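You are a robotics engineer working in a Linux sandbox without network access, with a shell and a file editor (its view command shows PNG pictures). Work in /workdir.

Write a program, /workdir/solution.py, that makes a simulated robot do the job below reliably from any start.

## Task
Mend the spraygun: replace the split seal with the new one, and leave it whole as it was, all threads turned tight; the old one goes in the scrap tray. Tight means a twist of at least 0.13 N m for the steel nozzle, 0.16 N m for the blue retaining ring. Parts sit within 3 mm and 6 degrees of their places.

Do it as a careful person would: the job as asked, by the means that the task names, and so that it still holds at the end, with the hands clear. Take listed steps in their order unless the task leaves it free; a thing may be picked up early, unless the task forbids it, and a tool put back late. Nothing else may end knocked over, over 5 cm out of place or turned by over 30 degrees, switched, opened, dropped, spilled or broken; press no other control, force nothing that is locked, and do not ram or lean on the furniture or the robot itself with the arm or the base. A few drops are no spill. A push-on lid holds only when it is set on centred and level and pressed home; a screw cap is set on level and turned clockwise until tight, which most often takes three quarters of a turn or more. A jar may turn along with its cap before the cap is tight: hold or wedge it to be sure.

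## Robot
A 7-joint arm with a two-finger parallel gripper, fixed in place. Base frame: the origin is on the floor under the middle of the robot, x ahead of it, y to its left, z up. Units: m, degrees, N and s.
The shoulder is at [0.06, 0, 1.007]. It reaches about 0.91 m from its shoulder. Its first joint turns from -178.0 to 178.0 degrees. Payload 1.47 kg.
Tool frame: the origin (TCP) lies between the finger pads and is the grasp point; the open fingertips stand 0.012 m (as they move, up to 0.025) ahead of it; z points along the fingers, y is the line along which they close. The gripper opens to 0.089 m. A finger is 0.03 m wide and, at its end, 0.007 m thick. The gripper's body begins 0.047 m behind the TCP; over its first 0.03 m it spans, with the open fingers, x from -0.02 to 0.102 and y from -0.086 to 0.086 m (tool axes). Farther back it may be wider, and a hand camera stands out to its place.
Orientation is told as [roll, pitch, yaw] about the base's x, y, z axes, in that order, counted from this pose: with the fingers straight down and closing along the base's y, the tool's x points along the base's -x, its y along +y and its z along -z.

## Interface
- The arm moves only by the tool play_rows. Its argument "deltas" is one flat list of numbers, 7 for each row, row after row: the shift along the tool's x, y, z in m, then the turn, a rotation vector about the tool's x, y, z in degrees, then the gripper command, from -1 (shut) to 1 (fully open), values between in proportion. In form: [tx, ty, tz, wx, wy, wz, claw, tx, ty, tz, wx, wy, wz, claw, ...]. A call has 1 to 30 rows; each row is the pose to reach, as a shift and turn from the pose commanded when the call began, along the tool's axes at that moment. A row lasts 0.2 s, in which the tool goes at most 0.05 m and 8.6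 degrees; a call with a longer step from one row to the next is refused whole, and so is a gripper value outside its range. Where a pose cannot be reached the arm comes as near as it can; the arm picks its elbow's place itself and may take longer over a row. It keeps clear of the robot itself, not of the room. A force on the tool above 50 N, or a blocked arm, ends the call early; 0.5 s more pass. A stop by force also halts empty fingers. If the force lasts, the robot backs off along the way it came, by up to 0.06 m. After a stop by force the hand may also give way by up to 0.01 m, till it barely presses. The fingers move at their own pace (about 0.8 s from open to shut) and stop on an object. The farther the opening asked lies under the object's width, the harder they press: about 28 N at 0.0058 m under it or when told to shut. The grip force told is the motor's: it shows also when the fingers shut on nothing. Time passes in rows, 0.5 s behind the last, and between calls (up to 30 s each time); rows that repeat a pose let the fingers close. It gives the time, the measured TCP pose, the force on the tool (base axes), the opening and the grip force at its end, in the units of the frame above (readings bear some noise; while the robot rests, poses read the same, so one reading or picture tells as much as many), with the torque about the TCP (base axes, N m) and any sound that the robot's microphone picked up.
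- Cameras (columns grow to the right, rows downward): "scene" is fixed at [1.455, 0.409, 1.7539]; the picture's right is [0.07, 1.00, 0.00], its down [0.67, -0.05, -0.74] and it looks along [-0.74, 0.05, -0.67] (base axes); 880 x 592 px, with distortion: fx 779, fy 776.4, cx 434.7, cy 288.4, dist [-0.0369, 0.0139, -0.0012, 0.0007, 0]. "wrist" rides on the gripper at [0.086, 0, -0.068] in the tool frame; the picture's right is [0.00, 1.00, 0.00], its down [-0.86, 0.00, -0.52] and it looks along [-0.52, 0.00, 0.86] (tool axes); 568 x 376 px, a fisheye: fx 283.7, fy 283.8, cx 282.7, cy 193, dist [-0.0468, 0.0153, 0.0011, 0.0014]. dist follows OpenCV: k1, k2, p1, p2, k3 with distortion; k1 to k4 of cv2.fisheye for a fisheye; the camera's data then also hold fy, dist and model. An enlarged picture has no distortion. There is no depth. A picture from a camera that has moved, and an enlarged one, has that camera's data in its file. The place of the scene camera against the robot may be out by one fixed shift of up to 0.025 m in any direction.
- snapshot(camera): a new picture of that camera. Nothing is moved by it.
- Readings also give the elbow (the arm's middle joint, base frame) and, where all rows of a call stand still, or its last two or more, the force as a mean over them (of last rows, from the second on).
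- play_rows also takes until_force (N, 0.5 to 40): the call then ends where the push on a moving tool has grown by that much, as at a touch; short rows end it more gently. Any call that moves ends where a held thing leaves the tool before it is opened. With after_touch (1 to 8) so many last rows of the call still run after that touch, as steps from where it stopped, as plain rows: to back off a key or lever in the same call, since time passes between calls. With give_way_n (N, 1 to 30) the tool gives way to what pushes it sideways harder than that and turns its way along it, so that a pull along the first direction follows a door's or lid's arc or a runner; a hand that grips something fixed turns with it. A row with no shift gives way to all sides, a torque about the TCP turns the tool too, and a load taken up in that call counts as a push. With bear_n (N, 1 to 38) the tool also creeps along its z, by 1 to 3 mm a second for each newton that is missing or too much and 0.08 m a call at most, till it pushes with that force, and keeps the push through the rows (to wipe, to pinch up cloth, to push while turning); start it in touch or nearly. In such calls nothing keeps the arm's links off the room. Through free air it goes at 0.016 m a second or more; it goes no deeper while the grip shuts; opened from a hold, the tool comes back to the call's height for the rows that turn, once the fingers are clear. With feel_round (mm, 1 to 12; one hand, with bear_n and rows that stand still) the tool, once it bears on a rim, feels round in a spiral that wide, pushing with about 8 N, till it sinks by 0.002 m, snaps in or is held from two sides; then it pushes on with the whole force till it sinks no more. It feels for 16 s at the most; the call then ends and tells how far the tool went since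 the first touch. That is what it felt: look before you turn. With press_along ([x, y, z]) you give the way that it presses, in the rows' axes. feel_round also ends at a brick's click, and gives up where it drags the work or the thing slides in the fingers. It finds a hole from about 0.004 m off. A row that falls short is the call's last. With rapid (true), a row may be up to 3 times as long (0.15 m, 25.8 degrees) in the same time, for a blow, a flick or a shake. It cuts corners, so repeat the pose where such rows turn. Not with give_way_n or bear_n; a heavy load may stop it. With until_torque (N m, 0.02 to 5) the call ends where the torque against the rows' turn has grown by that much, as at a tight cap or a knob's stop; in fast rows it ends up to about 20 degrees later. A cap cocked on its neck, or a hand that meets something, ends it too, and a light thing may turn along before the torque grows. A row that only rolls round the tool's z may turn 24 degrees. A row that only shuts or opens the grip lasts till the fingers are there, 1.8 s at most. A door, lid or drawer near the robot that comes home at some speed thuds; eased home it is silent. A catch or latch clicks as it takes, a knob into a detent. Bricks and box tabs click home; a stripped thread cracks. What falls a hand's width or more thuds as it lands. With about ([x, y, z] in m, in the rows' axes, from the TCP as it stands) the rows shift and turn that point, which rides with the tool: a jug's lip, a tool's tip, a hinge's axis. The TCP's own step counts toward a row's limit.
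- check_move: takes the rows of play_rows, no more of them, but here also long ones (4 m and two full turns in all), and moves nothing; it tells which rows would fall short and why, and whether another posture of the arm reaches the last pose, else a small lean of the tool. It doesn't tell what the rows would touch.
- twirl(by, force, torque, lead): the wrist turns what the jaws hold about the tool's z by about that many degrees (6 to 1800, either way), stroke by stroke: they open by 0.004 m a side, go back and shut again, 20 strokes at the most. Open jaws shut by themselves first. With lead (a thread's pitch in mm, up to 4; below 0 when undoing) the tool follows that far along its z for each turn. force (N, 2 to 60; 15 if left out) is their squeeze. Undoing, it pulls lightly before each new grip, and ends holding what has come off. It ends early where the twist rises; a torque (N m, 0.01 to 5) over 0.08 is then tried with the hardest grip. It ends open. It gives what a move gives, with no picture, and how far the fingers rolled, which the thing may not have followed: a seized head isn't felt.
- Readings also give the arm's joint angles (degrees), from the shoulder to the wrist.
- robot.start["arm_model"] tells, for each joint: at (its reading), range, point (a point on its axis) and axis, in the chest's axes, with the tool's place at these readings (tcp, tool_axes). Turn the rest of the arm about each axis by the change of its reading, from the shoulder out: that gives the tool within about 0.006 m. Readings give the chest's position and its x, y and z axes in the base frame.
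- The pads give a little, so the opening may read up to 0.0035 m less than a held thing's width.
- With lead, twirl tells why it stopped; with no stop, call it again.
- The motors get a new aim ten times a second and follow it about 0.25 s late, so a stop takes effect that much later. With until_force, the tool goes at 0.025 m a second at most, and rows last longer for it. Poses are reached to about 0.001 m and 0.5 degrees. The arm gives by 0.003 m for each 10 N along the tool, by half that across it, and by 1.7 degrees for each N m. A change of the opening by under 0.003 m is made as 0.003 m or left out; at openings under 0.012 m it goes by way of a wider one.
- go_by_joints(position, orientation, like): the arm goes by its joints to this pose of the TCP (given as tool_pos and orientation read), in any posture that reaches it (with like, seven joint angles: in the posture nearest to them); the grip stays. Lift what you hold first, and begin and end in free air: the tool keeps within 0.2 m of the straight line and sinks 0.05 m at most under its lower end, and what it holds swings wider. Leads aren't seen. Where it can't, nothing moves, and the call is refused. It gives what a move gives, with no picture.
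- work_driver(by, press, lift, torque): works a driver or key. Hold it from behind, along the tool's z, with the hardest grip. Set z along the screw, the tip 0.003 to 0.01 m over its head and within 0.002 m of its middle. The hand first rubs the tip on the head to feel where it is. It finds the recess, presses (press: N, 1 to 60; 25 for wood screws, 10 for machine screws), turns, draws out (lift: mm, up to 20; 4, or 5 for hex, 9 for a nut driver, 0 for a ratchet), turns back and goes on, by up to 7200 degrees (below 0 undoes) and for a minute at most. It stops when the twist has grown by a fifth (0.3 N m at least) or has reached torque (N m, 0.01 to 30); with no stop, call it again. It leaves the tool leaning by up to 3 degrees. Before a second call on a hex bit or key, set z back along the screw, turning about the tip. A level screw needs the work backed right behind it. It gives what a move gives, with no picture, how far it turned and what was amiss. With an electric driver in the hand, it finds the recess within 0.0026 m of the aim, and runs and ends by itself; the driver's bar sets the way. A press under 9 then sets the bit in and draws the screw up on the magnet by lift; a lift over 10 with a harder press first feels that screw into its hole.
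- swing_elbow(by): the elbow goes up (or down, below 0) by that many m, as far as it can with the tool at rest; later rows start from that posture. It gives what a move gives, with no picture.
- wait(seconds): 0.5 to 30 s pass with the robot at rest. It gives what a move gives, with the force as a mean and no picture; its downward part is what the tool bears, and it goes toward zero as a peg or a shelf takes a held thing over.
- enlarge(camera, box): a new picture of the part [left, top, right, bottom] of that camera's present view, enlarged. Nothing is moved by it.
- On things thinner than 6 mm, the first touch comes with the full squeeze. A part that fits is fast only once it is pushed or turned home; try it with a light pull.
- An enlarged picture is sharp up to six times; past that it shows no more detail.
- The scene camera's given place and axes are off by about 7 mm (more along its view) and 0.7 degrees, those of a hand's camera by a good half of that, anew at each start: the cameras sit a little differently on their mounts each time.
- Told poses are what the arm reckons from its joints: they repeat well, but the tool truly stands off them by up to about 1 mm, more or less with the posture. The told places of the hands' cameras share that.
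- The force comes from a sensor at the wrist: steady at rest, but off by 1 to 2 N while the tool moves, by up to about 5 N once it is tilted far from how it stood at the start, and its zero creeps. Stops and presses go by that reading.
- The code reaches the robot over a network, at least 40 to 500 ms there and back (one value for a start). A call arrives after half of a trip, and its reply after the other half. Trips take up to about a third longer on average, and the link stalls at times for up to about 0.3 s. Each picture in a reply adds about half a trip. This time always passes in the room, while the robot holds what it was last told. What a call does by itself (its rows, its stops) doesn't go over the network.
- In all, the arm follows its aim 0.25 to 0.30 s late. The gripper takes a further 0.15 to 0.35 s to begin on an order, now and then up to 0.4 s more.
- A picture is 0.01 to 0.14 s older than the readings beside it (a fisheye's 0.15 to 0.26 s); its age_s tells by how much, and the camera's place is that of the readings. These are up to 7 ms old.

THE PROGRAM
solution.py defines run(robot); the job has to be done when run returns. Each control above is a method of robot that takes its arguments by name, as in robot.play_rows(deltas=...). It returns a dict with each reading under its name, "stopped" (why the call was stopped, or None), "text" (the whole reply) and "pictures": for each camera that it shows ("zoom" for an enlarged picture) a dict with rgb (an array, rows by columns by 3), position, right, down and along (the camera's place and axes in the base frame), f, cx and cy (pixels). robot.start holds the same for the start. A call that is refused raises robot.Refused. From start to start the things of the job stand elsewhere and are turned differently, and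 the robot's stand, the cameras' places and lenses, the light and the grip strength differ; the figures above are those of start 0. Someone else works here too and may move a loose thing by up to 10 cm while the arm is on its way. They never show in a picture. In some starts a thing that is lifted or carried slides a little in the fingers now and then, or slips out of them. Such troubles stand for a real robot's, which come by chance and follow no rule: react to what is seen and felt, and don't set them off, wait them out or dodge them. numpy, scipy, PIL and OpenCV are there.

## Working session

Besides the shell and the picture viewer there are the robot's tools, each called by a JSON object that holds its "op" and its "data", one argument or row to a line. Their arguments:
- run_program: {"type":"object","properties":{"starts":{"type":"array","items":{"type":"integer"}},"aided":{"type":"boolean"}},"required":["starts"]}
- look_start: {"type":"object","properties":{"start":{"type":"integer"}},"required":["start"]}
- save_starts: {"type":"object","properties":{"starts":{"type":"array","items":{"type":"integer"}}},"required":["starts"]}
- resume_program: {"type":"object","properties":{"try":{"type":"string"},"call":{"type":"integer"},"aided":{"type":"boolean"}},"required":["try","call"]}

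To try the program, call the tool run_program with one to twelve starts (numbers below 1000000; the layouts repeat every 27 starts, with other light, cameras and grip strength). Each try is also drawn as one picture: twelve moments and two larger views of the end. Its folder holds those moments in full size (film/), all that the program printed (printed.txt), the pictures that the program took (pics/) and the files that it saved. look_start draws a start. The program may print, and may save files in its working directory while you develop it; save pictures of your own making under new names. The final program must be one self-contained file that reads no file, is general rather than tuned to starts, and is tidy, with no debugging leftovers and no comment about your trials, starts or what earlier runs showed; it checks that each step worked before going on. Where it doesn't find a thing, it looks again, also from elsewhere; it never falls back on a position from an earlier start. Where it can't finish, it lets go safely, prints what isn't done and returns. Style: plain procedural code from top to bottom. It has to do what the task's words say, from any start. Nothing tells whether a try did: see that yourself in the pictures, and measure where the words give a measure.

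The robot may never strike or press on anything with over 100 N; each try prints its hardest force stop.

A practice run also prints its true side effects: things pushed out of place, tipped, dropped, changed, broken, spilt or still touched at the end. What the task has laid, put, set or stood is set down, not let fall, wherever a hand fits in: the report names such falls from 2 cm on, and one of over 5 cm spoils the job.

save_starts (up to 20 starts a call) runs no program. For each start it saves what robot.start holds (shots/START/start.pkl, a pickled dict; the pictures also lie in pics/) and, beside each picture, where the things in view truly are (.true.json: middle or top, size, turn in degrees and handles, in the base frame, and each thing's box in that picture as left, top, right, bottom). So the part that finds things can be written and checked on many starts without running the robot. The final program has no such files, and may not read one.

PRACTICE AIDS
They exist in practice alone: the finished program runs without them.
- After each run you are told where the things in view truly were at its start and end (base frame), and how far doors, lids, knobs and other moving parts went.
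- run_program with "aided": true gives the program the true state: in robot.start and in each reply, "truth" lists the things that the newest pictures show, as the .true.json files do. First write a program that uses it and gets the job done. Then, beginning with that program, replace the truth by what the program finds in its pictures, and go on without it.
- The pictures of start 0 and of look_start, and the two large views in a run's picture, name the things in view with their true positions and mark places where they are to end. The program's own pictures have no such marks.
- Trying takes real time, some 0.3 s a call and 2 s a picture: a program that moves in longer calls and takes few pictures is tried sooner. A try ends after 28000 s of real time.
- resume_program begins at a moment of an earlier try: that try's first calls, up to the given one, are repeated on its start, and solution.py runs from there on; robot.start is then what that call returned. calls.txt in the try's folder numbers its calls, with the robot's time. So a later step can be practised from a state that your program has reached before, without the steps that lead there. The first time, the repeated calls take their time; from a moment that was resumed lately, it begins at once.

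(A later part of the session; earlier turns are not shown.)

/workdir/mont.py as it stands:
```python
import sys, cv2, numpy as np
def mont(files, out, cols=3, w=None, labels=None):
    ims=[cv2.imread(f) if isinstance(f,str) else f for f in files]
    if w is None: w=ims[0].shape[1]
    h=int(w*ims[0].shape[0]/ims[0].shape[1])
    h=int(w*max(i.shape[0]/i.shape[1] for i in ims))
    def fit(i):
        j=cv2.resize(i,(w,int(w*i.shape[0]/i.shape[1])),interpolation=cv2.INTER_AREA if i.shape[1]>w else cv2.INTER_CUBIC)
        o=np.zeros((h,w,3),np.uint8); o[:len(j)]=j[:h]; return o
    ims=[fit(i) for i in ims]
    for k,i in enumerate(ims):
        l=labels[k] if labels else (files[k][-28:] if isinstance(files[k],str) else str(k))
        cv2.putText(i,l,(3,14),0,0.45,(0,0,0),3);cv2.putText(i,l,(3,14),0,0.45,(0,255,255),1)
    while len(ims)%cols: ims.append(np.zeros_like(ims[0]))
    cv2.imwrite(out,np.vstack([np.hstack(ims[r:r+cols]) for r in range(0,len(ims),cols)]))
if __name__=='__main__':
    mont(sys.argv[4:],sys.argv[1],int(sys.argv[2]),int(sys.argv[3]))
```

```bash
cd /workdir
grep -v '  \. ' runs/017_start30/log.txt | grep -v '      T ' | cut -c1-190;  python3 mont.py v/a.png 8 230 runs/017_start30/fit*.jpg
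```

```text
[5] FIT nose [0.2275 0.5245 0.881  0.     0.    ] d [ 2.1 -2.2 -1.9] q 0.83 like 1.0 
[31] mount [0.2261 0.5237 0.8729 0.     0.    ] [-0.0009  0.0019  0.0076 -0.0033 -0.0036  0.0087] 0.9069
[37] mount [0.2261 0.5237 0.8669 0.     0.    ] [-0.0007 -0.0012  0.0128 -0.0032 -0.0044  0.0098] 0.9061
[37] gun [0.2261 0.5237 0.8669] 315.0 {'air cap': np.float64(134.0)} (array([0.2655, 0.3503, 0.7399]), 132.70938873291016)
[41] FIT bench new seal [0.0451 0.4421 0.739  0.     0.    ] d [-3.5 -1.6 -0.9] q 1.0 like 1.0 [-0.71 -0.21  0.16]
[44] FIT gun retaining ring [0.2254 0.5237 0.8665 0.     0.    ] d [-0.7  0.1 -0.3] q 0.72 like 0.66 [-0.38  0.43 -0.5 ]
[50] clock: 136.5 | tool_pos: [0.226, 0.5229, 0.9] | orientation: [-0.5, 0.4, 82.6] | force: [0.1, -0.3, 0.1] | mean force: [0.21, -0.34, 0.08] | moment: [0.04, 0.02, 0.01] | opening: 0.0731
[53] FIT gun retaining ring [0.2257 0.5238 0.8701 0.     0.    ] d [-0.4  0.1  3.2] q 0.76 like 0.66 [-0.41  0.48 -0.37]
[59] clock: 181.6 | tool_pos: [0.2263, 0.5226, 0.905] | orientation: [0.1, 0.2, 82.6] | force: [0.1, -0.2, -0.4] | moment: [0.03, 0.01, -0.01] | opening: 0.0488 | gripper_force: 25.3 | joint
[62] FIT hand retaining ring [0.2258 0.5233 0.9467 0.0019 0.0015] d [-0.4  0.7  0.2] q 0.96 like 1.0 [-0.39  0.57 -0.65]
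[62]    shift in tool [-0.6776  0.4968 -0.246 ] lean -0.1955
[62] parking [0.0961 0.5237 0.7399] 42.2906 0.1504
[70] FIT bench retaining ring [0.0947 0.5245 0.74   0.     0.    ] d [-1.4  0.8  0.1] q 0.98 like 1.0 [-0.53  0.62 -0.11]
[76] FIT gun air cap [0.2255 0.5233 0.8933 0.     0.    ] d [-0.6 -0.4  0.4] q 0.94 like 0.88 [ 0.06 -0.37 -0.23]
[84] FIT hand air cap [0.2252 0.5245 0.9435 0.0007 0.0018] d [-1.3 -0.1  0.8] q 0.92 like 0.85 [ 0.11 -0.31 -0.47]
[84]    shift in tool [ 1.0583  0.8082 -0.7746] lean -0.1502
[84] parking [0.1361 0.4237 0.7399] 42.2906 0.1512
[91] FIT bench air cap [0.1367 0.4239 0.7407 0.     0.    ] d [0.6 0.3 0.9] q 0.87 like 0.98 [ 0.02 -0.38  0.11]
[97] FIT gun nozzle [0.2255 0.5235 0.8929 0.     0.    ] d [-0.7 -0.2 -0. ] q 0.77 like 0.97 [-0.14  0.22  0.12]
[103] clock: 314.5 | tool_pos: [0.226, 0.523, 0.9229] | orientation: [-0.1, -0.1, 83.0] | force: [0.2, -0.4, -0.2] | mean force: [0.26, -0.48, -0.12] | moment: [0.06, 0.03, 0.0] | opening: 0
[106] FIT gun nozzle [0.2257 0.5232 0.895  0.     0.    ] d [-0.4 -0.4  2.1] q 0.72 like 1.0 [-0.14  0.2   0.04]
[112] clock: 359.2 | tool_pos: [0.2261, 0.523, 0.9288] | orientation: [-0.3, -0.4, 82.8] | force: [0.2, -0.6, -0.4] | moment: [0.08, 0.04, 0.0] | opening: 0.0228 | gripper_force: 26.3 | join
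[115] FIT hand nozzle [ 0.2255  0.5251  0.9453  0.0304 -0.0091] d [-0.2  1.4 -2.9] q 0.83 like 0.74 [-0.14  0.2  -0.39]
[115]    shift in tool [-1.3276  0.4215  2.8828] lean -1.3913
[115] parking [0.3461 0.4637 0.7399] 22.2906 0.1501
[123] FIT bench nozzle [0.344  0.4628 0.7401 0.     0.    ] d [-2.2 -0.8  0.2] q 0.81 like 1.0 [-0.14  0.2   0.25]
[129] FIT gun baffle [0.2255 0.5237 0.8832 0.     0.    ] d [-0.6  0.1  0.3] q 0.89 like 1.0 [-0.14  0.22 -0.59]
[137] FIT hand baffle [ 0.2258  0.5236  0.949   0.0005 -0.0012] d [-0.7  0.5  0.1] q 0.96 like 1.0 [-0.14  0.21 -0.77]
[137]    shift in tool [ 0.4384  0.725  -0.144 ] lean -0.177
[137] parking [0.2461 0.6437 0.7399] -97.7094 0.1453
[145] FIT bench baffle [0.245  0.6449 0.74   0.     0.    ] d [-1.1  1.2  0.1] q 0.96 like 1.0 [-0.14  0.19 -0.5 ]
[151] FIT gun old seal [0.2259 0.524  0.8751 0.     0.    ] d [-0.2  0.4  0.2] q 0.83 like 0.41 [-0.06  0.1  -0.14]
[159] FIT hand old seal [ 0.2262  0.5241  0.9489 -0.0001  0.    ] d [0.2 0.5 0.5] q 0.95 like 0.18 [ 0.03  0.06 -0.49]
[159]    shift in tool [ 0.497   0.0844 -0.4613] lean 0.0947
[159] tray yaw -47.7094 0.0107
[167] FIT bench old seal [0.2672 0.3467 0.7445 0.     0.    ] d [ 0.4 -0.2  0.6] q 0.99 like 0.37 [ 0.11 -0.06  0.01]
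[167] grasp 0.009 new seal lean 0.0 off 0 foot [0.     0.     0.0261] -47.7094 0.046
[173] FIT bench new seal [0.0461 0.4398 0.7402 0.     0.    ] d [ 1.  -2.2  1.2] q 0.99 like 1.0 [-0.63 -0.17  0.18]
[175] FIT bench new seal [0.0457 0.4403 0.7402 0.     0.    ] d [-0.4  0.5 -0. ] q 0.98 like 1.0 [-0.63 -0.17  0.15]
[183] FIT hand new seal [ 0.2271  0.524   0.9489 -0.0025 -0.0023] d [0.5 0.2 0.1] q 0.97 like 1.0 [-0.47 -0.07 -0.34]
[183]    shift in tool [-0.202   0.4997 -0.0781] lean -0.0935
[186] LOWERED new seal [-0.6451  0.3613  0.4679] 0.4679
[190] FIT gun new seal [0.2252 0.5237 0.8753 0.     0.    ] d [-0.9  0.1  0.4] q 0.83 like 0.78 [-0.61 -0.14  0.05]
[190] grasp 0.009 baffle lean 0.0 off 0 foot [0.     0.     0.0262] -47.7094 0.05
[195] FIT bench baffle [0.2452 0.6444 0.7401 0.     0.    ] d [ 0.1 -0.5  0.1] q 0.99 like 1.0 [-0.14  0.2  -0.43]
[197] FIT bench baffle [0.2448 0.6453 0.7404 0.     0.    ] d [-0.4  0.9  0.3] q 0.98 like 1.0 [-0.14  0.2  -0.45]
[206] FIT hand baffle [0.2261 0.5228 0.9479 0.0016 0.0009] d [ 0.7 -1.  -0.1] q 0.97 like 1.0 [-0.14  0.21 -0.7 ]
[206]    shift in tool [-1.2155  0.1871  0.0974] lean -0.0947
[209] LOWERED baffle [0.7918 0.3946 0.4907] 0.4907
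[213] FIT gun baffle [0.2266 0.524  0.883  0.     0.    ] d [0.4 0.4 0.2] q 0.92 like 1.0 [-0.14  0.22 -0.5 ]
[213] grasp 0.0089 nozzle lean 0.0 off 0 foot [0.     0.     0.0272] -70.2094 0.039
[218] FIT bench nozzle [0.3445 0.4627 0.7401 0.     0.    ] d [ 0.6 -0.1  0. ] q 0.91 like 1.0 [-0.14  0.21  0.3 ]
[220] FIT bench nozzle [0.3447 0.4633 0.7401 0.     0.    ] d [0.2 0.6 0. ] q 0.79 like 1.0 [-0.15  0.21  0.32]
[228] FIT hand nozzle [ 0.2268  0.5219  0.9458 -0.0323 -0.0114] d [ 0.8 -1.5 -1.4] q 0.84 like 0.95 [-0.14  0.19 -0.13]
[228]    shift in tool [-1.6229  0.2479  1.4397] lean -1.8614
[231] LOWERED nozzle [ 0.5415 -0.1273  6.4627] 3.4627
[232] FELT nozzle [ 0.3415 -0.5273  0.6627] -2.3373 clock: 566.6
tool_pos: [0.226, 0.5237, 0.9222]
orientation: [-0.1, 0.9, -71.8]
force: [4.6, -5.6, 10.2]
mean force: [1.69, -0.27, 7.48]
moment: [0.0, -0.14, -0.01]
opening: 0.0221
gripper_force: 25.6
joint angles: [38.1, 21.0, 38.8, 102.8, -14.2, 60.6, -26.2]
elbow: [0.1521, 0.1139, 1.2659]
joints a
[236] FIT gun nozzle [0.2259 0.5243 0.8959 0.     0.    ] d [-0.3  0.7  3.1] q 0.72 like 1.0 [-0.15  0.2   0.23]
[242] clock: 647.9 | tool_pos: [0.2263, 0.5231, 0.9189] | orientation: [-0.2, -0.4, 171.3] | force: [-0.7, -0.3, -0.1] | mean force: [-0.69, -0.14, 0.1] | moment: [0.02, -0.1, 0.01] | openin
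[245] FIT gun nozzle [0.2265 0.5232 0.8926 0.     0.    ] d [ 0.4 -0.4 -0.3] q 0.75 like 0.97 [-0.15  0.19  0.08]
[278] TWIST nozzle 0.0675
[282] FIT gun nozzle [0.2259 0.5244 0.8929 0.     0.    ] d [-0.2  0.7  0. ] q 0.75 like 1.0 [-0.15  0.21  0.23]
[282] grasp 0.009 air cap lean 0.0 off 0 foot [0.     0.     0.0323] -62.7094 0.048
[287] FIT bench old seal [0.2668 0.345  0.744  0.     0.    ] d [-1.8  3.9  4.1] q 0.99 like 0.37 [ 0.11 -0.08  0.07]
[288] FIT bench air cap [0.1369 0.4239 0.7409 0.     0.    ] d [ 0.2 -0.   0.2] q 0.84 like 0.99 [ 0.01 -0.39  0.29]
[290] FIT bench air cap [0.1369 0.4241 0.7403 0.     0.    ] d [ 0.   0.2 -0.6] q 0.9 like 0.9 [ 0.01 -0.38  0.23]
[298] FIT hand air cap [ 0.2262  0.5234  0.9419 -0.003  -0.0015] d [ 0.  -0.1 -0.3] q 0.91 like 0.87 [ 0.05 -0.31 -0.2 ]
[298]    shift in tool [-0.1355 -0.043   0.324 ] lean -0.0952
[301] LOWERED air cap [-0.3239  0.7509  0.2659] 0.2659
[305] FIT gun air cap [0.226  0.5244 0.8934 0.     0.    ] d [-0.1  0.7  0.6] q 0.92 like 0.92 [ 0.03 -0.38  0.06]
[305] grasp 0.0084 retaining ring lean 0.0 off 0 foot [0.    0.    0.029] -92.7094 0.065
[311] FIT bench old seal [0.3526 0.4115 0.7399 0.     0.    ] d [-8.5  2.9  0. ] q 0.14 like 0.0 [ 0.14 -0.36 -0.38]
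[312] FIT bench old seal [0.3576 0.4601 0.7399 0.     0.    ] d [6.5 4.  0. ] q 0.17 like 0.0 [ 0.15 -0.37 -0.42]
[313] FIT bench old seal [0.3378 0.4305 0.74   0.     0.    ] d [1.6 1.9 0.1] q 0.21 like 0.16 [ 0.14 -0.36 -0.34]
[314] FIT bench retaining ring [0.0949 0.5239 0.7392 0.     0.    ] d [ 0.2 -0.6 -0.8] q 0.96 like 1.0 [-0.54  0.61 -0.06]
[316] FIT bench retaining ring [0.0952 0.524  0.7401 0.     0.    ] d [0.3 0.1 0.8] q 0.94 like 1.0 [-0.51  0.6  -0.21]
[324] FIT hand retaining ring [ 0.2263  0.5231  0.9459  0.0048 -0.002 ] d [ 0.  -0.6 -0. ] q 0.95 like 1.0 [-0.42  0.57 -0.26]
[324]    shift in tool [-0.613   0.0672  0.0016] lean -0.0215
[328] LOWERED retaining ring [-0.0833 -0.2616  4.8249] -0.3751
[332] FIT gun retaining ring [0.2261 0.5235 0.8713 0.     0.    ] d [-0.  -0.1  4.5] q 0.79 like 0.66 [-0.46  0.55 -0.21]
[338] clock: 860.4 | tool_pos: [0.2258, 0.5232, 0.8968] | orientation: [-0.2, 0.5, 165.4] | force: [-1.1, -0.2, -0.1] | mean force: [-0.79, -0.03, -0.01] | moment: [0.02, -0.15, 0.0] | openi
[341] FIT gun retaining ring [0.2258 0.5234 0.8668 0.     0.    ] d [-0.3 -0.3 -0.1] q 0.75 like 0.66 [-0.42  0.47 -0.38]
[363] TWIST retaining ring 0.2525
[367] FIT gun retaining ring [0.2261 0.5237 0.8672 0.     0.    ] d [-0.   0.   0.3] q 0.77 like 0.66 [-0.45  0.55 -0.14]
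```

View /workdir/v/a.png

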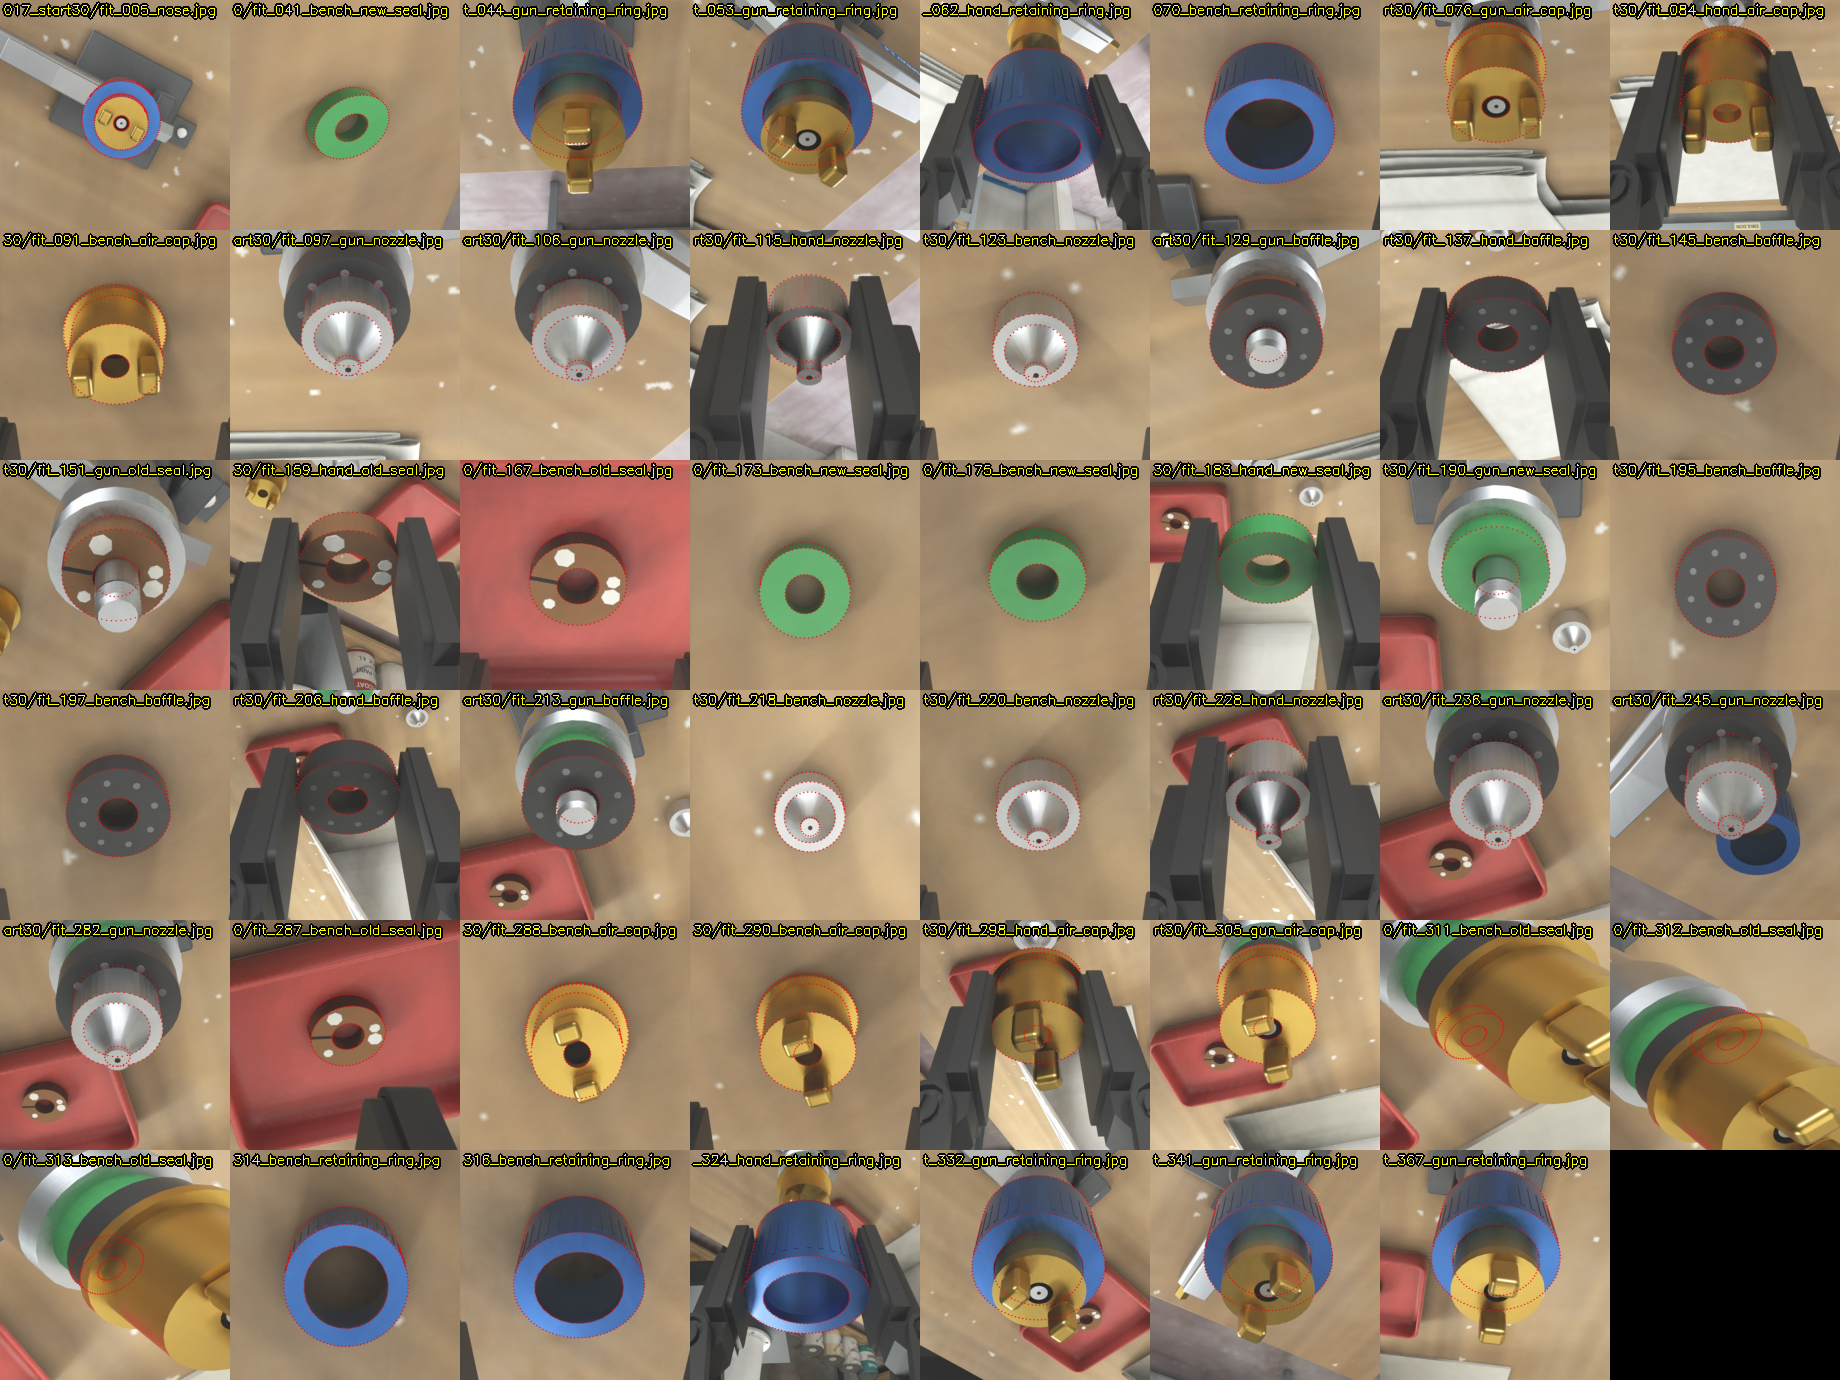

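```bash
cd /workdir; awk -F'[][]' '($2>=227&&$2<=279)||($2>=333&&$2<=364)' runs/017_start30/log.txt | grep -v clock: | grep -v '^[a-z]' | sed -e 's/<[a-z_<]* t=/ t=/' -e 's/ g=[0-9.]* j7/ j7/' | cut -c1-175; ls -l --time-style=full-iso runs/017_start30/fit* | awk '{print $7,$9}' | head -3; sed -n '48,50p;57,59p;240,242p;336,338p' runs/017_start30/calls.txt
```

```text
[227]   . travel t=544.0 p=[0.226, 0.5234, 0.9744] o=[0.0, -0.1, -70.6] F=[-0.5, -0.5, -0.1] M=0.0 w=0.0223 j7=-28.3  
[228] FIT hand nozzle [ 0.2268  0.5219  0.9458 -0.0323 -0.0114] d [ 0.8 -1.5 -1.4] q 0.84 like 0.95 [-0.14  0.19 -0.13]
[228]    shift in tool [-1.6229  0.2479  1.4397] lean -1.8614
[229]   . travel t=545.9 p=[0.2263, 0.5239, 0.9362] o=[0.2, 2.1, -70.5] F=[-0.3, -0.2, -0.3] M=0.0 w=0.0223 j7=-28.5  
[229]       T steel nozzle [0.227, 0.523, 0.921] -55.0 2 [0.908, 0.933]
[230]   . travel t=547.0 p=[0.2258, 0.5243, 0.9331] o=[0.0, 1.6, -70.5] F=[-0.2, -0.7, -0.3] M=0.0 w=0.0223 j7=-28.1  
[230]       T steel nozzle [0.226, 0.524, 0.917] -55.0 2 [0.905, 0.93]
[231]   . feel_down t=549.3 p=[0.2262, 0.5241, 0.928] o=[0.0, 1.6, -70.6] F=[-0.3, -1.4, 0.3] M=0.01 w=0.0223 j7=-27.9 stopped in row 8: the force on the tool changed by as mu
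[231]       T steel nozzle [0.226, 0.524, 0.912] -55.0 2 [0.9, 0.924]
[231] LOWERED nozzle [ 0.5415 -0.1273  6.4627] 3.4627
[232]   . lower_onto_gun t=566.6 p=[0.226, 0.5237, 0.9222] o=[-0.1, 0.9, -71.8] F=[4.6, -5.6, 10.2] M=-0.01 w=0.0221 j7=-26.2  {'the tool went since the first touch': [0.0, -0
[232]       T steel nozzle [0.226, 0.523, 0.908] -57.0 0 [0.896, 0.919]
[233]   . open_to t=568.4 p=[0.226, 0.5237, 0.9222] o=[-0.1, 0.9, -71.8] F=[-0.8, -0.2, -0.1] M=0.01 w=0.0363 j7=-26.3  
[234]   . open_to t=570.0 p=[0.2261, 0.5237, 0.9223] o=[-0.1, 0.9, -71.8] F=[-0.6, -0.4, 0.3] M=0.01 w=0.0888 j7=-26.3  
[235]   . travel t=571.4 p=[0.2209, 0.5239, 0.9511] o=[-0.7, 0.2, -70.6] F=[-0.4, -0.4, -0.1] M=0.01 w=0.0888 j7=-27.7  
[236] FIT gun nozzle [0.2259 0.5243 0.8959 0.     0.    ] d [-0.3  0.7  3.1] q 0.72 like 1.0 [-0.15  0.2   0.23]
[237]   . open_to t=573.4 p=[0.2209, 0.5239, 0.9512] o=[-0.7, 0.2, -70.6] F=[-0.5, -0.4, 0.1] M=0.01 w=0.0368 j7=-27.7  
[238]   . travel t=574.6 p=[0.2238, 0.5235, 0.9498] o=[-0.2, 0.0, -70.1] F=[-0.5, -0.4, 0.2] M=0.01 w=0.0368 j7=-28.1  
[239]   . feel_down t=577.1 p=[0.2241, 0.5235, 0.9212] o=[-0.3, 0.0, -70.1] F=[-0.6, -0.4, 0.1] M=0.0 w=0.0368 j7=-27.1  
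[240]   . close_on t=578.7 p=[0.2258, 0.524, 0.9216] o=[-0.1, 0.0, -70.2] F=[2.0, 1.3, 0.1] M=0.0 w=0.0223 j7=-27.1  
[241]   . close_on t=579.9 p=[0.2258, 0.524, 0.9216] o=[-0.1, 0.0, -70.2] F=[1.8, 1.3, -0.1] M=0.0 w=0.0223 j7=-27.1  
[242]   . twirl t=647.9 p=[0.2263, 0.5231, 0.9189] o=[-0.2, -0.4, 171.3] F=[-0.7, -0.3, -0.1] M=0.01 w=0.0345 j7=85.8 the twist at the wrist rose to the torque asked for {'fin
[242]       T black air baffle [0.227, 0.524, 0.888] 180.0 0 [0.883, 0.893]
[242]       T steel nozzle [0.226, 0.523, 0.905] -53.0 0 [0.893, 0.916]
[243]   . open_to t=649.5 p=[0.2264, 0.5231, 0.9189] o=[-0.2, -0.4, 171.3] F=[-0.7, 0.1, -0.1] M=0.01 w=0.0888 j7=85.8  
[244]   . travel t=650.9 p=[0.2255, 0.5236, 0.9569] o=[0.0, 0.2, 171.3] F=[-1.0, 0.1, 0.0] M=0.01 w=0.0888 j7=85.8  
[245] FIT gun nozzle [0.2265 0.5232 0.8926 0.     0.    ] d [ 0.4 -0.4 -0.3] q 0.75 like 0.97 [-0.15  0.19  0.08]
[246]   . roll_to t=654.0 p=[0.226, 0.5235, 0.9567] o=[0.1, -0.1, -18.3] F=[-0.7, -0.1, 0.3] M=0.01 w=0.0888 j7=-78.8  
[247]   . open_to t=655.8 p=[0.2259, 0.5234, 0.9571] o=[0.1, -0.1, -18.4] F=[-0.7, 0.0, 0.1] M=0.01 w=0.0373 j7=-78.8  
[248]   . travel t=656.9 p=[0.2258, 0.5241, 0.9504] o=[0.1, -0.1, -18.4] F=[-0.7, -0.2, 0.5] M=0.01 w=0.0373 j7=-78.5  
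[249]   . feel_down t=659.5 p=[0.2258, 0.524, 0.9198] o=[0.0, -0.1, -18.4] F=[-0.7, -0.2, 0.3] M=0.02 w=0.0373 j7=-77.4  
[250]   . close_on t=660.8 p=[0.2256, 0.5236, 0.9199] o=[0.0, -0.1, -18.4] F=[-1.5, -2.5, 0.7] M=0.02 w=0.0228 j7=-77.4  
[251]   . close_on t=662.0 p=[0.2256, 0.5235, 0.9199] o=[0.0, -0.1, -18.3] F=[-1.4, -2.5, 0.4] M=0.03 w=0.0228 j7=-77.4  
[252]   . twist_felt t=663.2 p=[0.2256, 0.5235, 0.9199] o=[0.0, -0.1, -18.3] F=[-1.5, -2.5, 0.1] M=0.04 w=0.0228 j7=-77.4  
[253]   . twist_felt t=664.4 p=[0.2256, 0.5235, 0.9199] o=[0.0, -0.1, -18.3] F=[-1.4, -2.5, 0.3] M=0.02 w=0.0228 j7=-77.4  
[254]   . twist_felt t=665.6 p=[0.2256, 0.5235, 0.9199] o=[0.0, -0.1, -18.3] F=[-1.4, -2.6, -0.1] M=0.03 w=0.0228 j7=-77.4  
[255]   . twist_felt t=666.9 p=[0.2256, 0.5235, 0.9199] o=[0.0, -0.1, -18.3] F=[-1.2, -2.6, 0.2] M=0.02 w=0.0228 j7=-77.4  
[256]   . tighten t=668.0 p=[0.2256, 0.5235, 0.9199] o=[0.0, -0.1, -18.7] F=[-0.6, -0.5, 0.0] M=0.11 w=0.0228 j7=-77.1  
[256]       T steel nozzle [0.226, 0.523, 0.905] -54.0 0 [0.893, 0.916]
[257]   . tighten t=669.2 p=[0.2256, 0.5235, 0.9199] o=[0.0, -0.1, -19.3] F=[-0.6, -0.5, 0.2] M=0.12 w=0.0228 j7=-76.5  
[258]   . tighten t=670.4 p=[0.2256, 0.5236, 0.9199] o=[0.0, -0.1, -20.2] F=[-0.3, 0.7, 0.2] M=0.09 w=0.0228 j7=-75.7  
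[258]       T steel nozzle [0.226, 0.523, 0.905] -55.0 0 [0.893, 0.916]
[259]   . tighten t=671.5 p=[0.2256, 0.5236, 0.9199] o=[0.0, -0.1, -21.2] F=[-0.5, 0.6, 0.0] M=0.1 w=0.0228 j7=-74.7  
[259]       T steel nozzle [0.226, 0.523, 0.905] -56.0 0 [0.893, 0.916]
[260]   . tighten t=672.8 p=[0.2257, 0.5236, 0.9199] o=[0.0, -0.1, -22.1] F=[-0.1, -0.6, 0.2] M=0.14 w=0.0228 j7=-73.9  
[260]       T steel nozzle [0.226, 0.523, 0.905] -57.0 0 [0.893, 0.916]
[261]   . tighten t=673.9 p=[0.2257, 0.5236, 0.9199] o=[0.0, -0.1, -24.3] F=[-0.7, -0.4, 0.2] M=0.17 w=0.0228 j7=-71.8  
[261]       T steel nozzle [0.226, 0.523, 0.905] -59.0 0 [0.893, 0.916]
[262]   . tighten t=675.1 p=[0.2257, 0.5236, 0.9199] o=[0.0, -0.1, -26.2] F=[-0.4, -0.6, 0.3] M=0.17 w=0.0228 j7=-70.0  
[262]       T steel nozzle [0.226, 0.523, 0.905] -61.0 0 [0.893, 0.916]
[263]   . tighten t=676.2 p=[0.2257, 0.5237, 0.9199] o=[0.0, -0.1, -29.0] F=[-0.2, 1.6, 0.1] M=0.19 w=0.0228 j7=-67.3  
[263]       T steel nozzle [0.226, 0.523, 0.905] -64.0 0 [0.893, 0.916]
[264]   . tighten t=677.3 p=[0.2258, 0.5237, 0.9199] o=[0.0, -0.1, -32.3] F=[-0.7, -0.2, 0.1] M=0.19 w=0.0228 j7=-64.2  
[265]   . tighten t=678.5 p=[0.2257, 0.5238, 0.9198] o=[0.0, -0.1, -35.1] F=[-0.7, 0.2, 0.3] M=0.17 w=0.0228 j7=-61.6  
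[266]   . tighten t=679.6 p=[0.2255, 0.524, 0.9198] o=[-0.1, -0.1, -38.4] F=[-0.6, 0.2, 0.0] M=0.15 w=0.0228 j7=-58.5  
[267]   . tighten t=680.8 p=[0.226, 0.5237, 0.9198] o=[-0.1, 0.0, -41.5] F=[-0.4, -1.1, 0.9] M=0.09 w=0.0228 j7=-55.6  
[268]   . tighten t=682.0 p=[0.2259, 0.5238, 0.9198] o=[-0.1, 0.0, -44.5] F=[-0.7, -0.1, 0.2] M=0.08 w=0.0223 j7=-52.8  
[269]   . tighten t=683.1 p=[0.2259, 0.5239, 0.9198] o=[-0.1, 0.0, -47.4] F=[-1.1, -0.2, 0.2] M=0.1 w=0.0223 j7=-50.0  
[270]   . tighten t=684.3 p=[0.2258, 0.5241, 0.9198] o=[-0.1, 0.0, -50.1] F=[-0.9, 0.3, 0.3] M=0.21 w=0.0223 j7=-47.4  
[271]   . tighten t=685.4 p=[0.2258, 0.5241, 0.9198] o=[-0.1, 0.0, -53.0] F=[-0.7, 0.2, 0.3] M=0.19 w=0.0223 j7=-44.7  
[271]       T steel nozzle [0.226, 0.523, 0.905] -66.0 0 [0.893, 0.916]
[272]   . tighten t=686.6 p=[0.2259, 0.5241, 0.9198] o=[-0.1, 0.0, -56.1] F=[-0.8, 0.0, 0.1] M=0.26 w=0.0223 j7=-41.8  
[272]       T steel nozzle [0.226, 0.523, 0.905] -68.0 0 [0.893, 0.916]
[273]   . tighten t=687.7 p=[0.2259, 0.5241, 0.9197] o=[-0.1, 0.0, -59.0] F=[-0.4, 0.7, 0.4] M=0.26 w=0.0223 j7=-39.0  
[273]       T steel nozzle [0.226, 0.523, 0.905] -69.0 0 [0.893, 0.916]
[274]   . tighten t=688.9 p=[0.2258, 0.5243, 0.9197] o=[-0.1, 0.0, -62.0] F=[-1.0, -0.4, 0.7] M=0.27 w=0.0228 j7=-36.2  
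[275]   . twist_felt t=690.1 p=[0.2258, 0.5243, 0.9197] o=[-0.1, 0.1, -62.2] F=[-1.1, -0.2, 1.2] M=0.17 w=0.0228 j7=-36.0  
[275]       T steel nozzle [0.226, 0.523, 0.905] -70.0 0 [0.893, 0.916]
[276]   . twist_felt t=691.3 p=[0.2259, 0.5243, 0.9197] o=[-0.1, 0.1, -62.2] F=[-0.6, 0.9, 0.1] M=0.09 w=0.0228 j7=-36.0  
[277]   . twist_felt t=692.6 p=[0.2258, 0.5243, 0.9197] o=[-0.1, 0.1, -62.3] F=[-0.8, 2.0, 0.2] M=0.05 w=0.0228 j7=-35.9  
[278]   . twist_felt t=693.8 p=[0.2258, 0.5243, 0.9197] o=[-0.1, 0.1, -62.3] F=[-0.8, 1.1, 0.2] M=0.07 w=0.0228 j7=-35.9  
[278] TWIST nozzle 0.0675
[279]   . open_to t=695.2 p=[0.2259, 0.5243, 0.9197] o=[-0.1, 0.0, -62.5] F=[-0.8, -0.3, 0.2] M=0.02 w=0.0368 j7=-35.7  
[333]   . open_to t=777.0 p=[0.2264, 0.5244, 0.9567] o=[0.0, -0.4, -92.7] F=[-0.6, -0.1, -0.1] M=0.01 w=0.0628 j7=-7.0  
[334]   . travel t=778.1 p=[0.226, 0.5238, 0.93] o=[0.0, 0.1, -92.7] F=[-0.6, -0.2, -0.2] M=0.01 w=0.0628 j7=-6.5  
[335]   . feel_down t=780.7 p=[0.226, 0.5235, 0.8995] o=[0.0, 0.1, -92.7] F=[-0.1, -0.1, -0.1] M=0.01 w=0.0628 j7=-5.4  
[336]   . close_on t=782.8 p=[0.2262, 0.5235, 0.8999] o=[0.1, 0.1, -92.7] F=[-0.5, 0.0, -0.2] M=0.01 w=0.0481 j7=-5.4  
[337]   . close_on t=783.9 p=[0.2262, 0.5235, 0.8999] o=[0.1, 0.1, -92.7] F=[-0.7, 0.0, 0.0] M=0.02 w=0.0481 j7=-5.4  
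[338]   . twirl t=860.4 p=[0.2258, 0.5232, 0.8968] o=[-0.2, 0.5, 165.4] F=[-1.1, -0.2, -0.1] M=0.0 w=0.0715 j7=92.5 the twist at the wrist rose to the torque asked for {'finge
[338]       T blue retaining ring [0.226, 0.523, 0.884] 61.0 0 [0.867, 0.9]
[339]   . open_to t=861.8 p=[0.2258, 0.5232, 0.8968] o=[-0.2, 0.5, 165.4] F=[-1.0, 0.0, 0.0] M=0.0 w=0.0888 j7=92.5  
[340]   . travel t=863.3 p=[0.2257, 0.5231, 0.9574] o=[-0.3, 0.1, 165.5] F=[-1.0, -0.3, -0.1] M=0.01 w=0.0888 j7=90.9  
[341] FIT gun retaining ring [0.2258 0.5234 0.8668 0.     0.    ] d [-0.3 -0.3 -0.1] q 0.75 like 0.66 [-0.42  0.47 -0.38]
[342]   . roll_to t=866.5 p=[0.2257, 0.5236, 0.9573] o=[0.1, -0.2, -24.5] F=[-0.8, -0.4, 0.2] M=0.0 w=0.0888 j7=-73.4  
[343]   . open_to t=868.0 p=[0.2258, 0.5235, 0.9571] o=[0.1, -0.2, -24.6] F=[-0.8, -0.5, 0.4] M=0.0 w=0.0628 j7=-73.3  
[344]   . travel t=869.4 p=[0.2266, 0.5239, 0.9261] o=[-0.2, 0.3, -24.6] F=[-1.0, -0.4, 0.1] M=0.01 w=0.0628 j7=-72.7  
[345]   . feel_down t=872.0 p=[0.2263, 0.5238, 0.895] o=[-0.2, 0.3, -24.6] F=[-0.9, -0.3, -0.1] M=0.01 w=0.0628 j7=-71.4  
[346]   . close_on t=874.0 p=[0.226, 0.5233, 0.8953] o=[-0.3, 0.1, -24.6] F=[-0.5, -0.4, 0.0] M=0.0 w=0.0488 j7=-71.3  
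[347]   . close_on t=875.1 p=[0.226, 0.5233, 0.8953] o=[-0.3, 0.1, -24.6] F=[-0.6, -0.2, 0.3] M=0.02 w=0.0488 j7=-71.3  
[348]   . twist_felt t=876.4 p=[0.226, 0.5234, 0.8953] o=[-0.4, 0.0, -24.6] F=[-0.7, 0.2, 0.2] M=0.0 w=0.0488 j7=-71.2  
[349]   . twist_felt t=877.7 p=[0.226, 0.5233, 0.8953] o=[-0.3, 0.1, -24.6] F=[-0.2, 0.4, 0.4] M=0.0 w=0.0488 j7=-71.3  
[350]   . twist_felt t=879.0 p=[0.226, 0.5233, 0.8953] o=[-0.3, 0.2, -24.6] F=[-0.3, 0.8, 0.4] M=-0.01 w=0.0488 j7=-71.4  
[351]   . twist_felt t=880.2 p=[0.226, 0.5233, 0.8953] o=[-0.3, 0.2, -24.6] F=[-0.7, -0.1, 0.9] M=0.03 w=0.0488 j7=-71.4  
[352]   . tighten t=881.3 p=[0.226, 0.5233, 0.8953] o=[-0.3, 0.2, -24.8] F=[-0.3, 0.1, 0.1] M=0.18 w=0.0488 j7=-71.2  
[353]   . tighten t=882.5 p=[0.226, 0.5233, 0.8953] o=[-0.3, 0.2, -25.5] F=[-0.2, -0.4, 0.2] M=0.18 w=0.0488 j7=-70.5  
[354]   . tighten t=883.6 p=[0.2261, 0.5233, 0.8953] o=[-0.3, 0.2, -26.4] F=[-0.4, 0.0, 0.1] M=0.2 w=0.0488 j7=-69.7  
[354]       T blue retaining ring [0.226, 0.523, 0.884] 60.0 0 [0.867, 0.9]
[355]   . tighten t=884.8 p=[0.2261, 0.5233, 0.8953] o=[-0.3, 0.2, -27.4] F=[-0.5, -0.3, 0.3] M=0.2 w=0.0488 j7=-68.8  
[355]       T blue retaining ring [0.226, 0.523, 0.884] 59.0 0 [0.867, 0.9]
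[356]   . tighten t=886.0 p=[0.2261, 0.5233, 0.8953] o=[-0.3, 0.2, -28.4] F=[-0.6, -0.2, 0.0] M=0.21 w=0.0488 j7=-67.8  
[356]       T blue retaining ring [0.226, 0.523, 0.884] 58.0 0 [0.867, 0.9]
[357]   . tighten t=887.1 p=[0.2261, 0.5233, 0.8953] o=[-0.3, 0.2, -30.4] F=[-1.4, -0.1, 0.1] M=0.24 w=0.0488 j7=-66.0  
[357]       T blue retaining ring [0.226, 0.523, 0.883] 56.0 0 [0.867, 0.9]
[358]   . tighten t=888.3 p=[0.2261, 0.5233, 0.8953] o=[-0.3, 0.2, -32.4] F=[-0.9, -0.3, 0.1] M=0.27 w=0.0488 j7=-64.2  
[358]       T blue retaining ring [0.226, 0.523, 0.883] 54.0 0 [0.867, 0.9]
[359]   . tighten t=889.4 p=[0.2261, 0.5233, 0.8952] o=[-0.3, 0.2, -35.2] F=[-0.6, -0.4, 0.1] M=0.3 w=0.0488 j7=-61.5  
[359]       T blue retaining ring [0.226, 0.523, 0.883] 51.0 0 [0.867, 0.9]
[360]   . twist_felt t=890.6 p=[0.2261, 0.5233, 0.8952] o=[-0.3, 0.2, -35.2] F=[-0.8, -0.6, 0.3] M=0.28 w=0.0488 j7=-61.5  
[361]   . twist_felt t=891.8 p=[0.2261, 0.5233, 0.8952] o=[-0.3, 0.2, -35.2] F=[-0.7, -0.5, 0.3] M=0.25 w=0.0488 j7=-61.5  
[362]   . twist_felt t=893.1 p=[0.2261, 0.5233, 0.8952] o=[-0.3, 0.3, -35.2] F=[-0.7, -0.3, 0.3] M=0.24 w=0.0488 j7=-61.5  
[363]   . twist_felt t=894.3 p=[0.2261, 0.5233, 0.8952] o=[-0.3, 0.3, -35.2] F=[-0.8, -0.5, 0.3] M=0.26 w=0.0488 j7=-61.5  
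[363] TWIST retaining ring 0.2525
[364]   . open_to t=895.7 p=[0.2261, 0.5233, 0.8952] o=[-0.3, 0.3, -35.7] F=[-0.9, -0.3, 0.4] M=0.01 w=0.0628 j7=-61.0  
08:43:07.480142371 runs/017_start30/fit_005_nose.jpg
08:44:17.267443209 runs/017_start30/fit_041_bench_new_seal.jpg
08:44:20.699122211 runs/017_start30/fit_044_gun_retaining_ring.jpg
48 72.2 s play_rows
49 136.5 s twirl
50 138.0 s play_rows
57 147.9 s play_rows
58 181.6 s twirl
59 185.8 s play_rows
240 579.9 s play_rows
241 647.9 s twirl
242 649.5 s play_rows
336 783.9 s play_rows
337 860.4 s twirl
338 861.8 s play_rows
```

```bash
cd /workdir; python3 - <<'E'
import glob,os
d='runs/017_start30'
C={int(l.split()[0]):(float(l.split()[1]),l.split()[3]) for l in open(d+'/calls.txt')}
last=None
for f in sorted(glob.glob(d+'/fit*')):
    n=int(f.split('fit_')[1][:3])-1; t=os.path.getmtime(f)
    if last: 
        ks=[C[i][1] for i in range(last[0]+1,n+1)]
        print(n,f.split('fit_')[1][4:-4],'real',round(t-last[1]),'sim',round(C[n][0]-C[last[0]][0]),'calls',len(ks),'pics',sum(k in('snapshot','enlarge') for k in ks),'twirl' if 'twirl' in ks else '',end=' | ' if n%1 else '\n')
    last=(n,t)
E
grep -A22 'FELT nozzle' runs/017_start30/log.txt | head -3; grep "twirl t=\|twirl<" runs/017_start30/log.txt | sed 's/.*j7=//' | cut -c1-300; grep '^\[232\]   \.' runs/017_start30/log.txt | sed 's/.*j7=//'; nproc; uptime
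```

```text
40 bench_new_seal real 70 sim 54 calls 36 pics 13 
43 gun_retaining_ring real 3 sim 2 calls 3 pics 1 
52 gun_retaining_ring real 83 sim 76 calls 9 pics 1 twirl
61 hand_retaining_ring real 53 sim 48 calls 9 pics 1 twirl
69 bench_retaining_ring real 19 sim 14 calls 8 pics 2 
75 gun_air_cap real 9 sim 8 calls 6 pics 1 
83 hand_air_cap real 17 sim 12 calls 8 pics 1 
90 bench_air_cap real 19 sim 12 calls 7 pics 2 
96 gun_nozzle real 9 sim 8 calls 6 pics 1 
105 gun_nozzle real 118 sim 75 calls 9 pics 1 twirl
114 hand_nozzle real 68 sim 44 calls 9 pics 1 twirl
122 bench_nozzle real 27 sim 14 calls 8 pics 2 
128 gun_baffle real 11 sim 9 calls 6 pics 1 
136 hand_baffle real 17 sim 12 calls 8 pics 1 
144 bench_baffle real 27 sim 15 calls 8 pics 2 
150 gun_old_seal real 10 sim 8 calls 6 pics 1 
158 hand_old_seal real 19 sim 13 calls 8 pics 1 
166 bench_old_seal real 23 sim 13 calls 8 pics 2 
172 bench_new_seal real 15 sim 10 calls 6 pics 2 
174 bench_new_seal real 4 sim 2 calls 2 pics 1 
182 hand_new_seal real 21 sim 14 calls 8 pics 1 
189 gun_new_seal real 18 sim 13 calls 7 pics 1 
194 bench_baffle real 11 sim 6 calls 5 pics 2 
196 bench_baffle real 5 sim 3 calls 2 pics 1 
205 hand_baffle real 21 sim 14 calls 9 pics 1 
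212 gun_baffle real 20 sim 12 calls 7 pics 1 
217 bench_nozzle real 12 sim 7 calls 5 pics 2 
219 bench_nozzle real 4 sim 2 calls 2 pics 1 
227 hand_nozzle real 21 sim 13 calls 8 pics 1 
235 gun_nozzle real 39 sim 27 calls 8 pics 1 
244 gun_nozzle real 94 sim 80 calls 9 pics 1 twirl
281 gun_nozzle real 78 sim 47 calls 37 pics 1 
286 bench_old_seal real 11 sim 7 calls 5 pics 2 
287 bench_air_cap real 2 sim 0 calls 1 pics 1 
289 bench_air_cap real 4 sim 3 calls 2 pics 1 
297 hand_air_cap real 17 sim 13 calls 8 pics 1 
304 gun_air_cap real 15 sim 12 calls 7 pics 1 
310 bench_old_seal real 9 sim 8 calls 6 pics 2 
311 bench_old_seal real 2 sim 0 calls 1 pics 1 
312 bench_old_seal real 2 sim 0 calls 1 pics 1 
313 bench_retaining_ring real 2 sim 0 calls 1 pics 1 
315 bench_retaining_ring real 3 sim 2 calls 2 pics 1 
323 hand_retaining_ring real 16 sim 13 calls 8 pics 1 
331 gun_retaining_ring real 20 sim 17 calls 8 pics 1 
340 gun_retaining_ring real 90 sim 88 calls 9 pics 1 twirl
366 gun_retaining_ring real 38 sim 35 calls 26 pics 1 
[232] FELT nozzle [ 0.3415 -0.5273  0.6627] -2.3373 clock: 566.6
tool_pos: [0.226, 0.5237, 0.9222]
orientation: [-0.1, 0.9, -71.8]
-168.6  {'fingers rolled': -851.0, 'strokes': 6}
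-169.3 it has come off its thread and is still held {'fingers rolled': -360.0, 'strokes': 3}
-170.3  {'fingers rolled': -760.0, 'strokes': 5}
-170.9 it has come off its thread and is still held {'fingers rolled': -360.0, 'strokes': 3}
85.8 the twist at the wrist rose to the torque asked for {'fingers rolled': 1040.0, 'strokes': 8}
92.5 the twist at the wrist rose to the torque asked for {'fingers rolled': 1020.0, 'strokes': 8}
-26.2  {'the tool went since the first touch': [0.0, -0.0004, -0.0055]}
2
 09:04:47 up  2:22,  0 users,  load average: 0.10, 0.07, 0.02
```

```bash
cd /workdir; ls -l --time-style=full-iso runs/016_start*/fit* runs/016_start*/film.png runs/015_start*/film.png runs/015_start*/solution.py | awk '{print $7,$9}'
```

```text
00:00:00.000000000 runs/015_start0/film.png
07:56:24.958222639 runs/015_start0/solution.py
00:00:00.000000000 runs/015_start15/film.png
07:56:24.418988149 runs/015_start15/solution.py
00:00:00.000000000 runs/015_start19/film.png
07:56:24.544810787 runs/015_start19/solution.py
00:00:00.000000000 runs/015_start8/film.png
07:56:26.092474620 runs/015_start8/solution.py
00:00:00.000000000 runs/016_start27/film.png
08:39:25.426256281 runs/016_start27/fit_005_nose.jpg
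08:40:50.263794359 runs/016_start27/fit_041_bench_new_seal.jpg
00:00:00.000000000 runs/016_start35/film.png
08:39:26.067827979 runs/016_start35/fit_005_nose.jpg
08:40:44.731996664 runs/016_start35/fit_041_bench_new_seal.jpg
```

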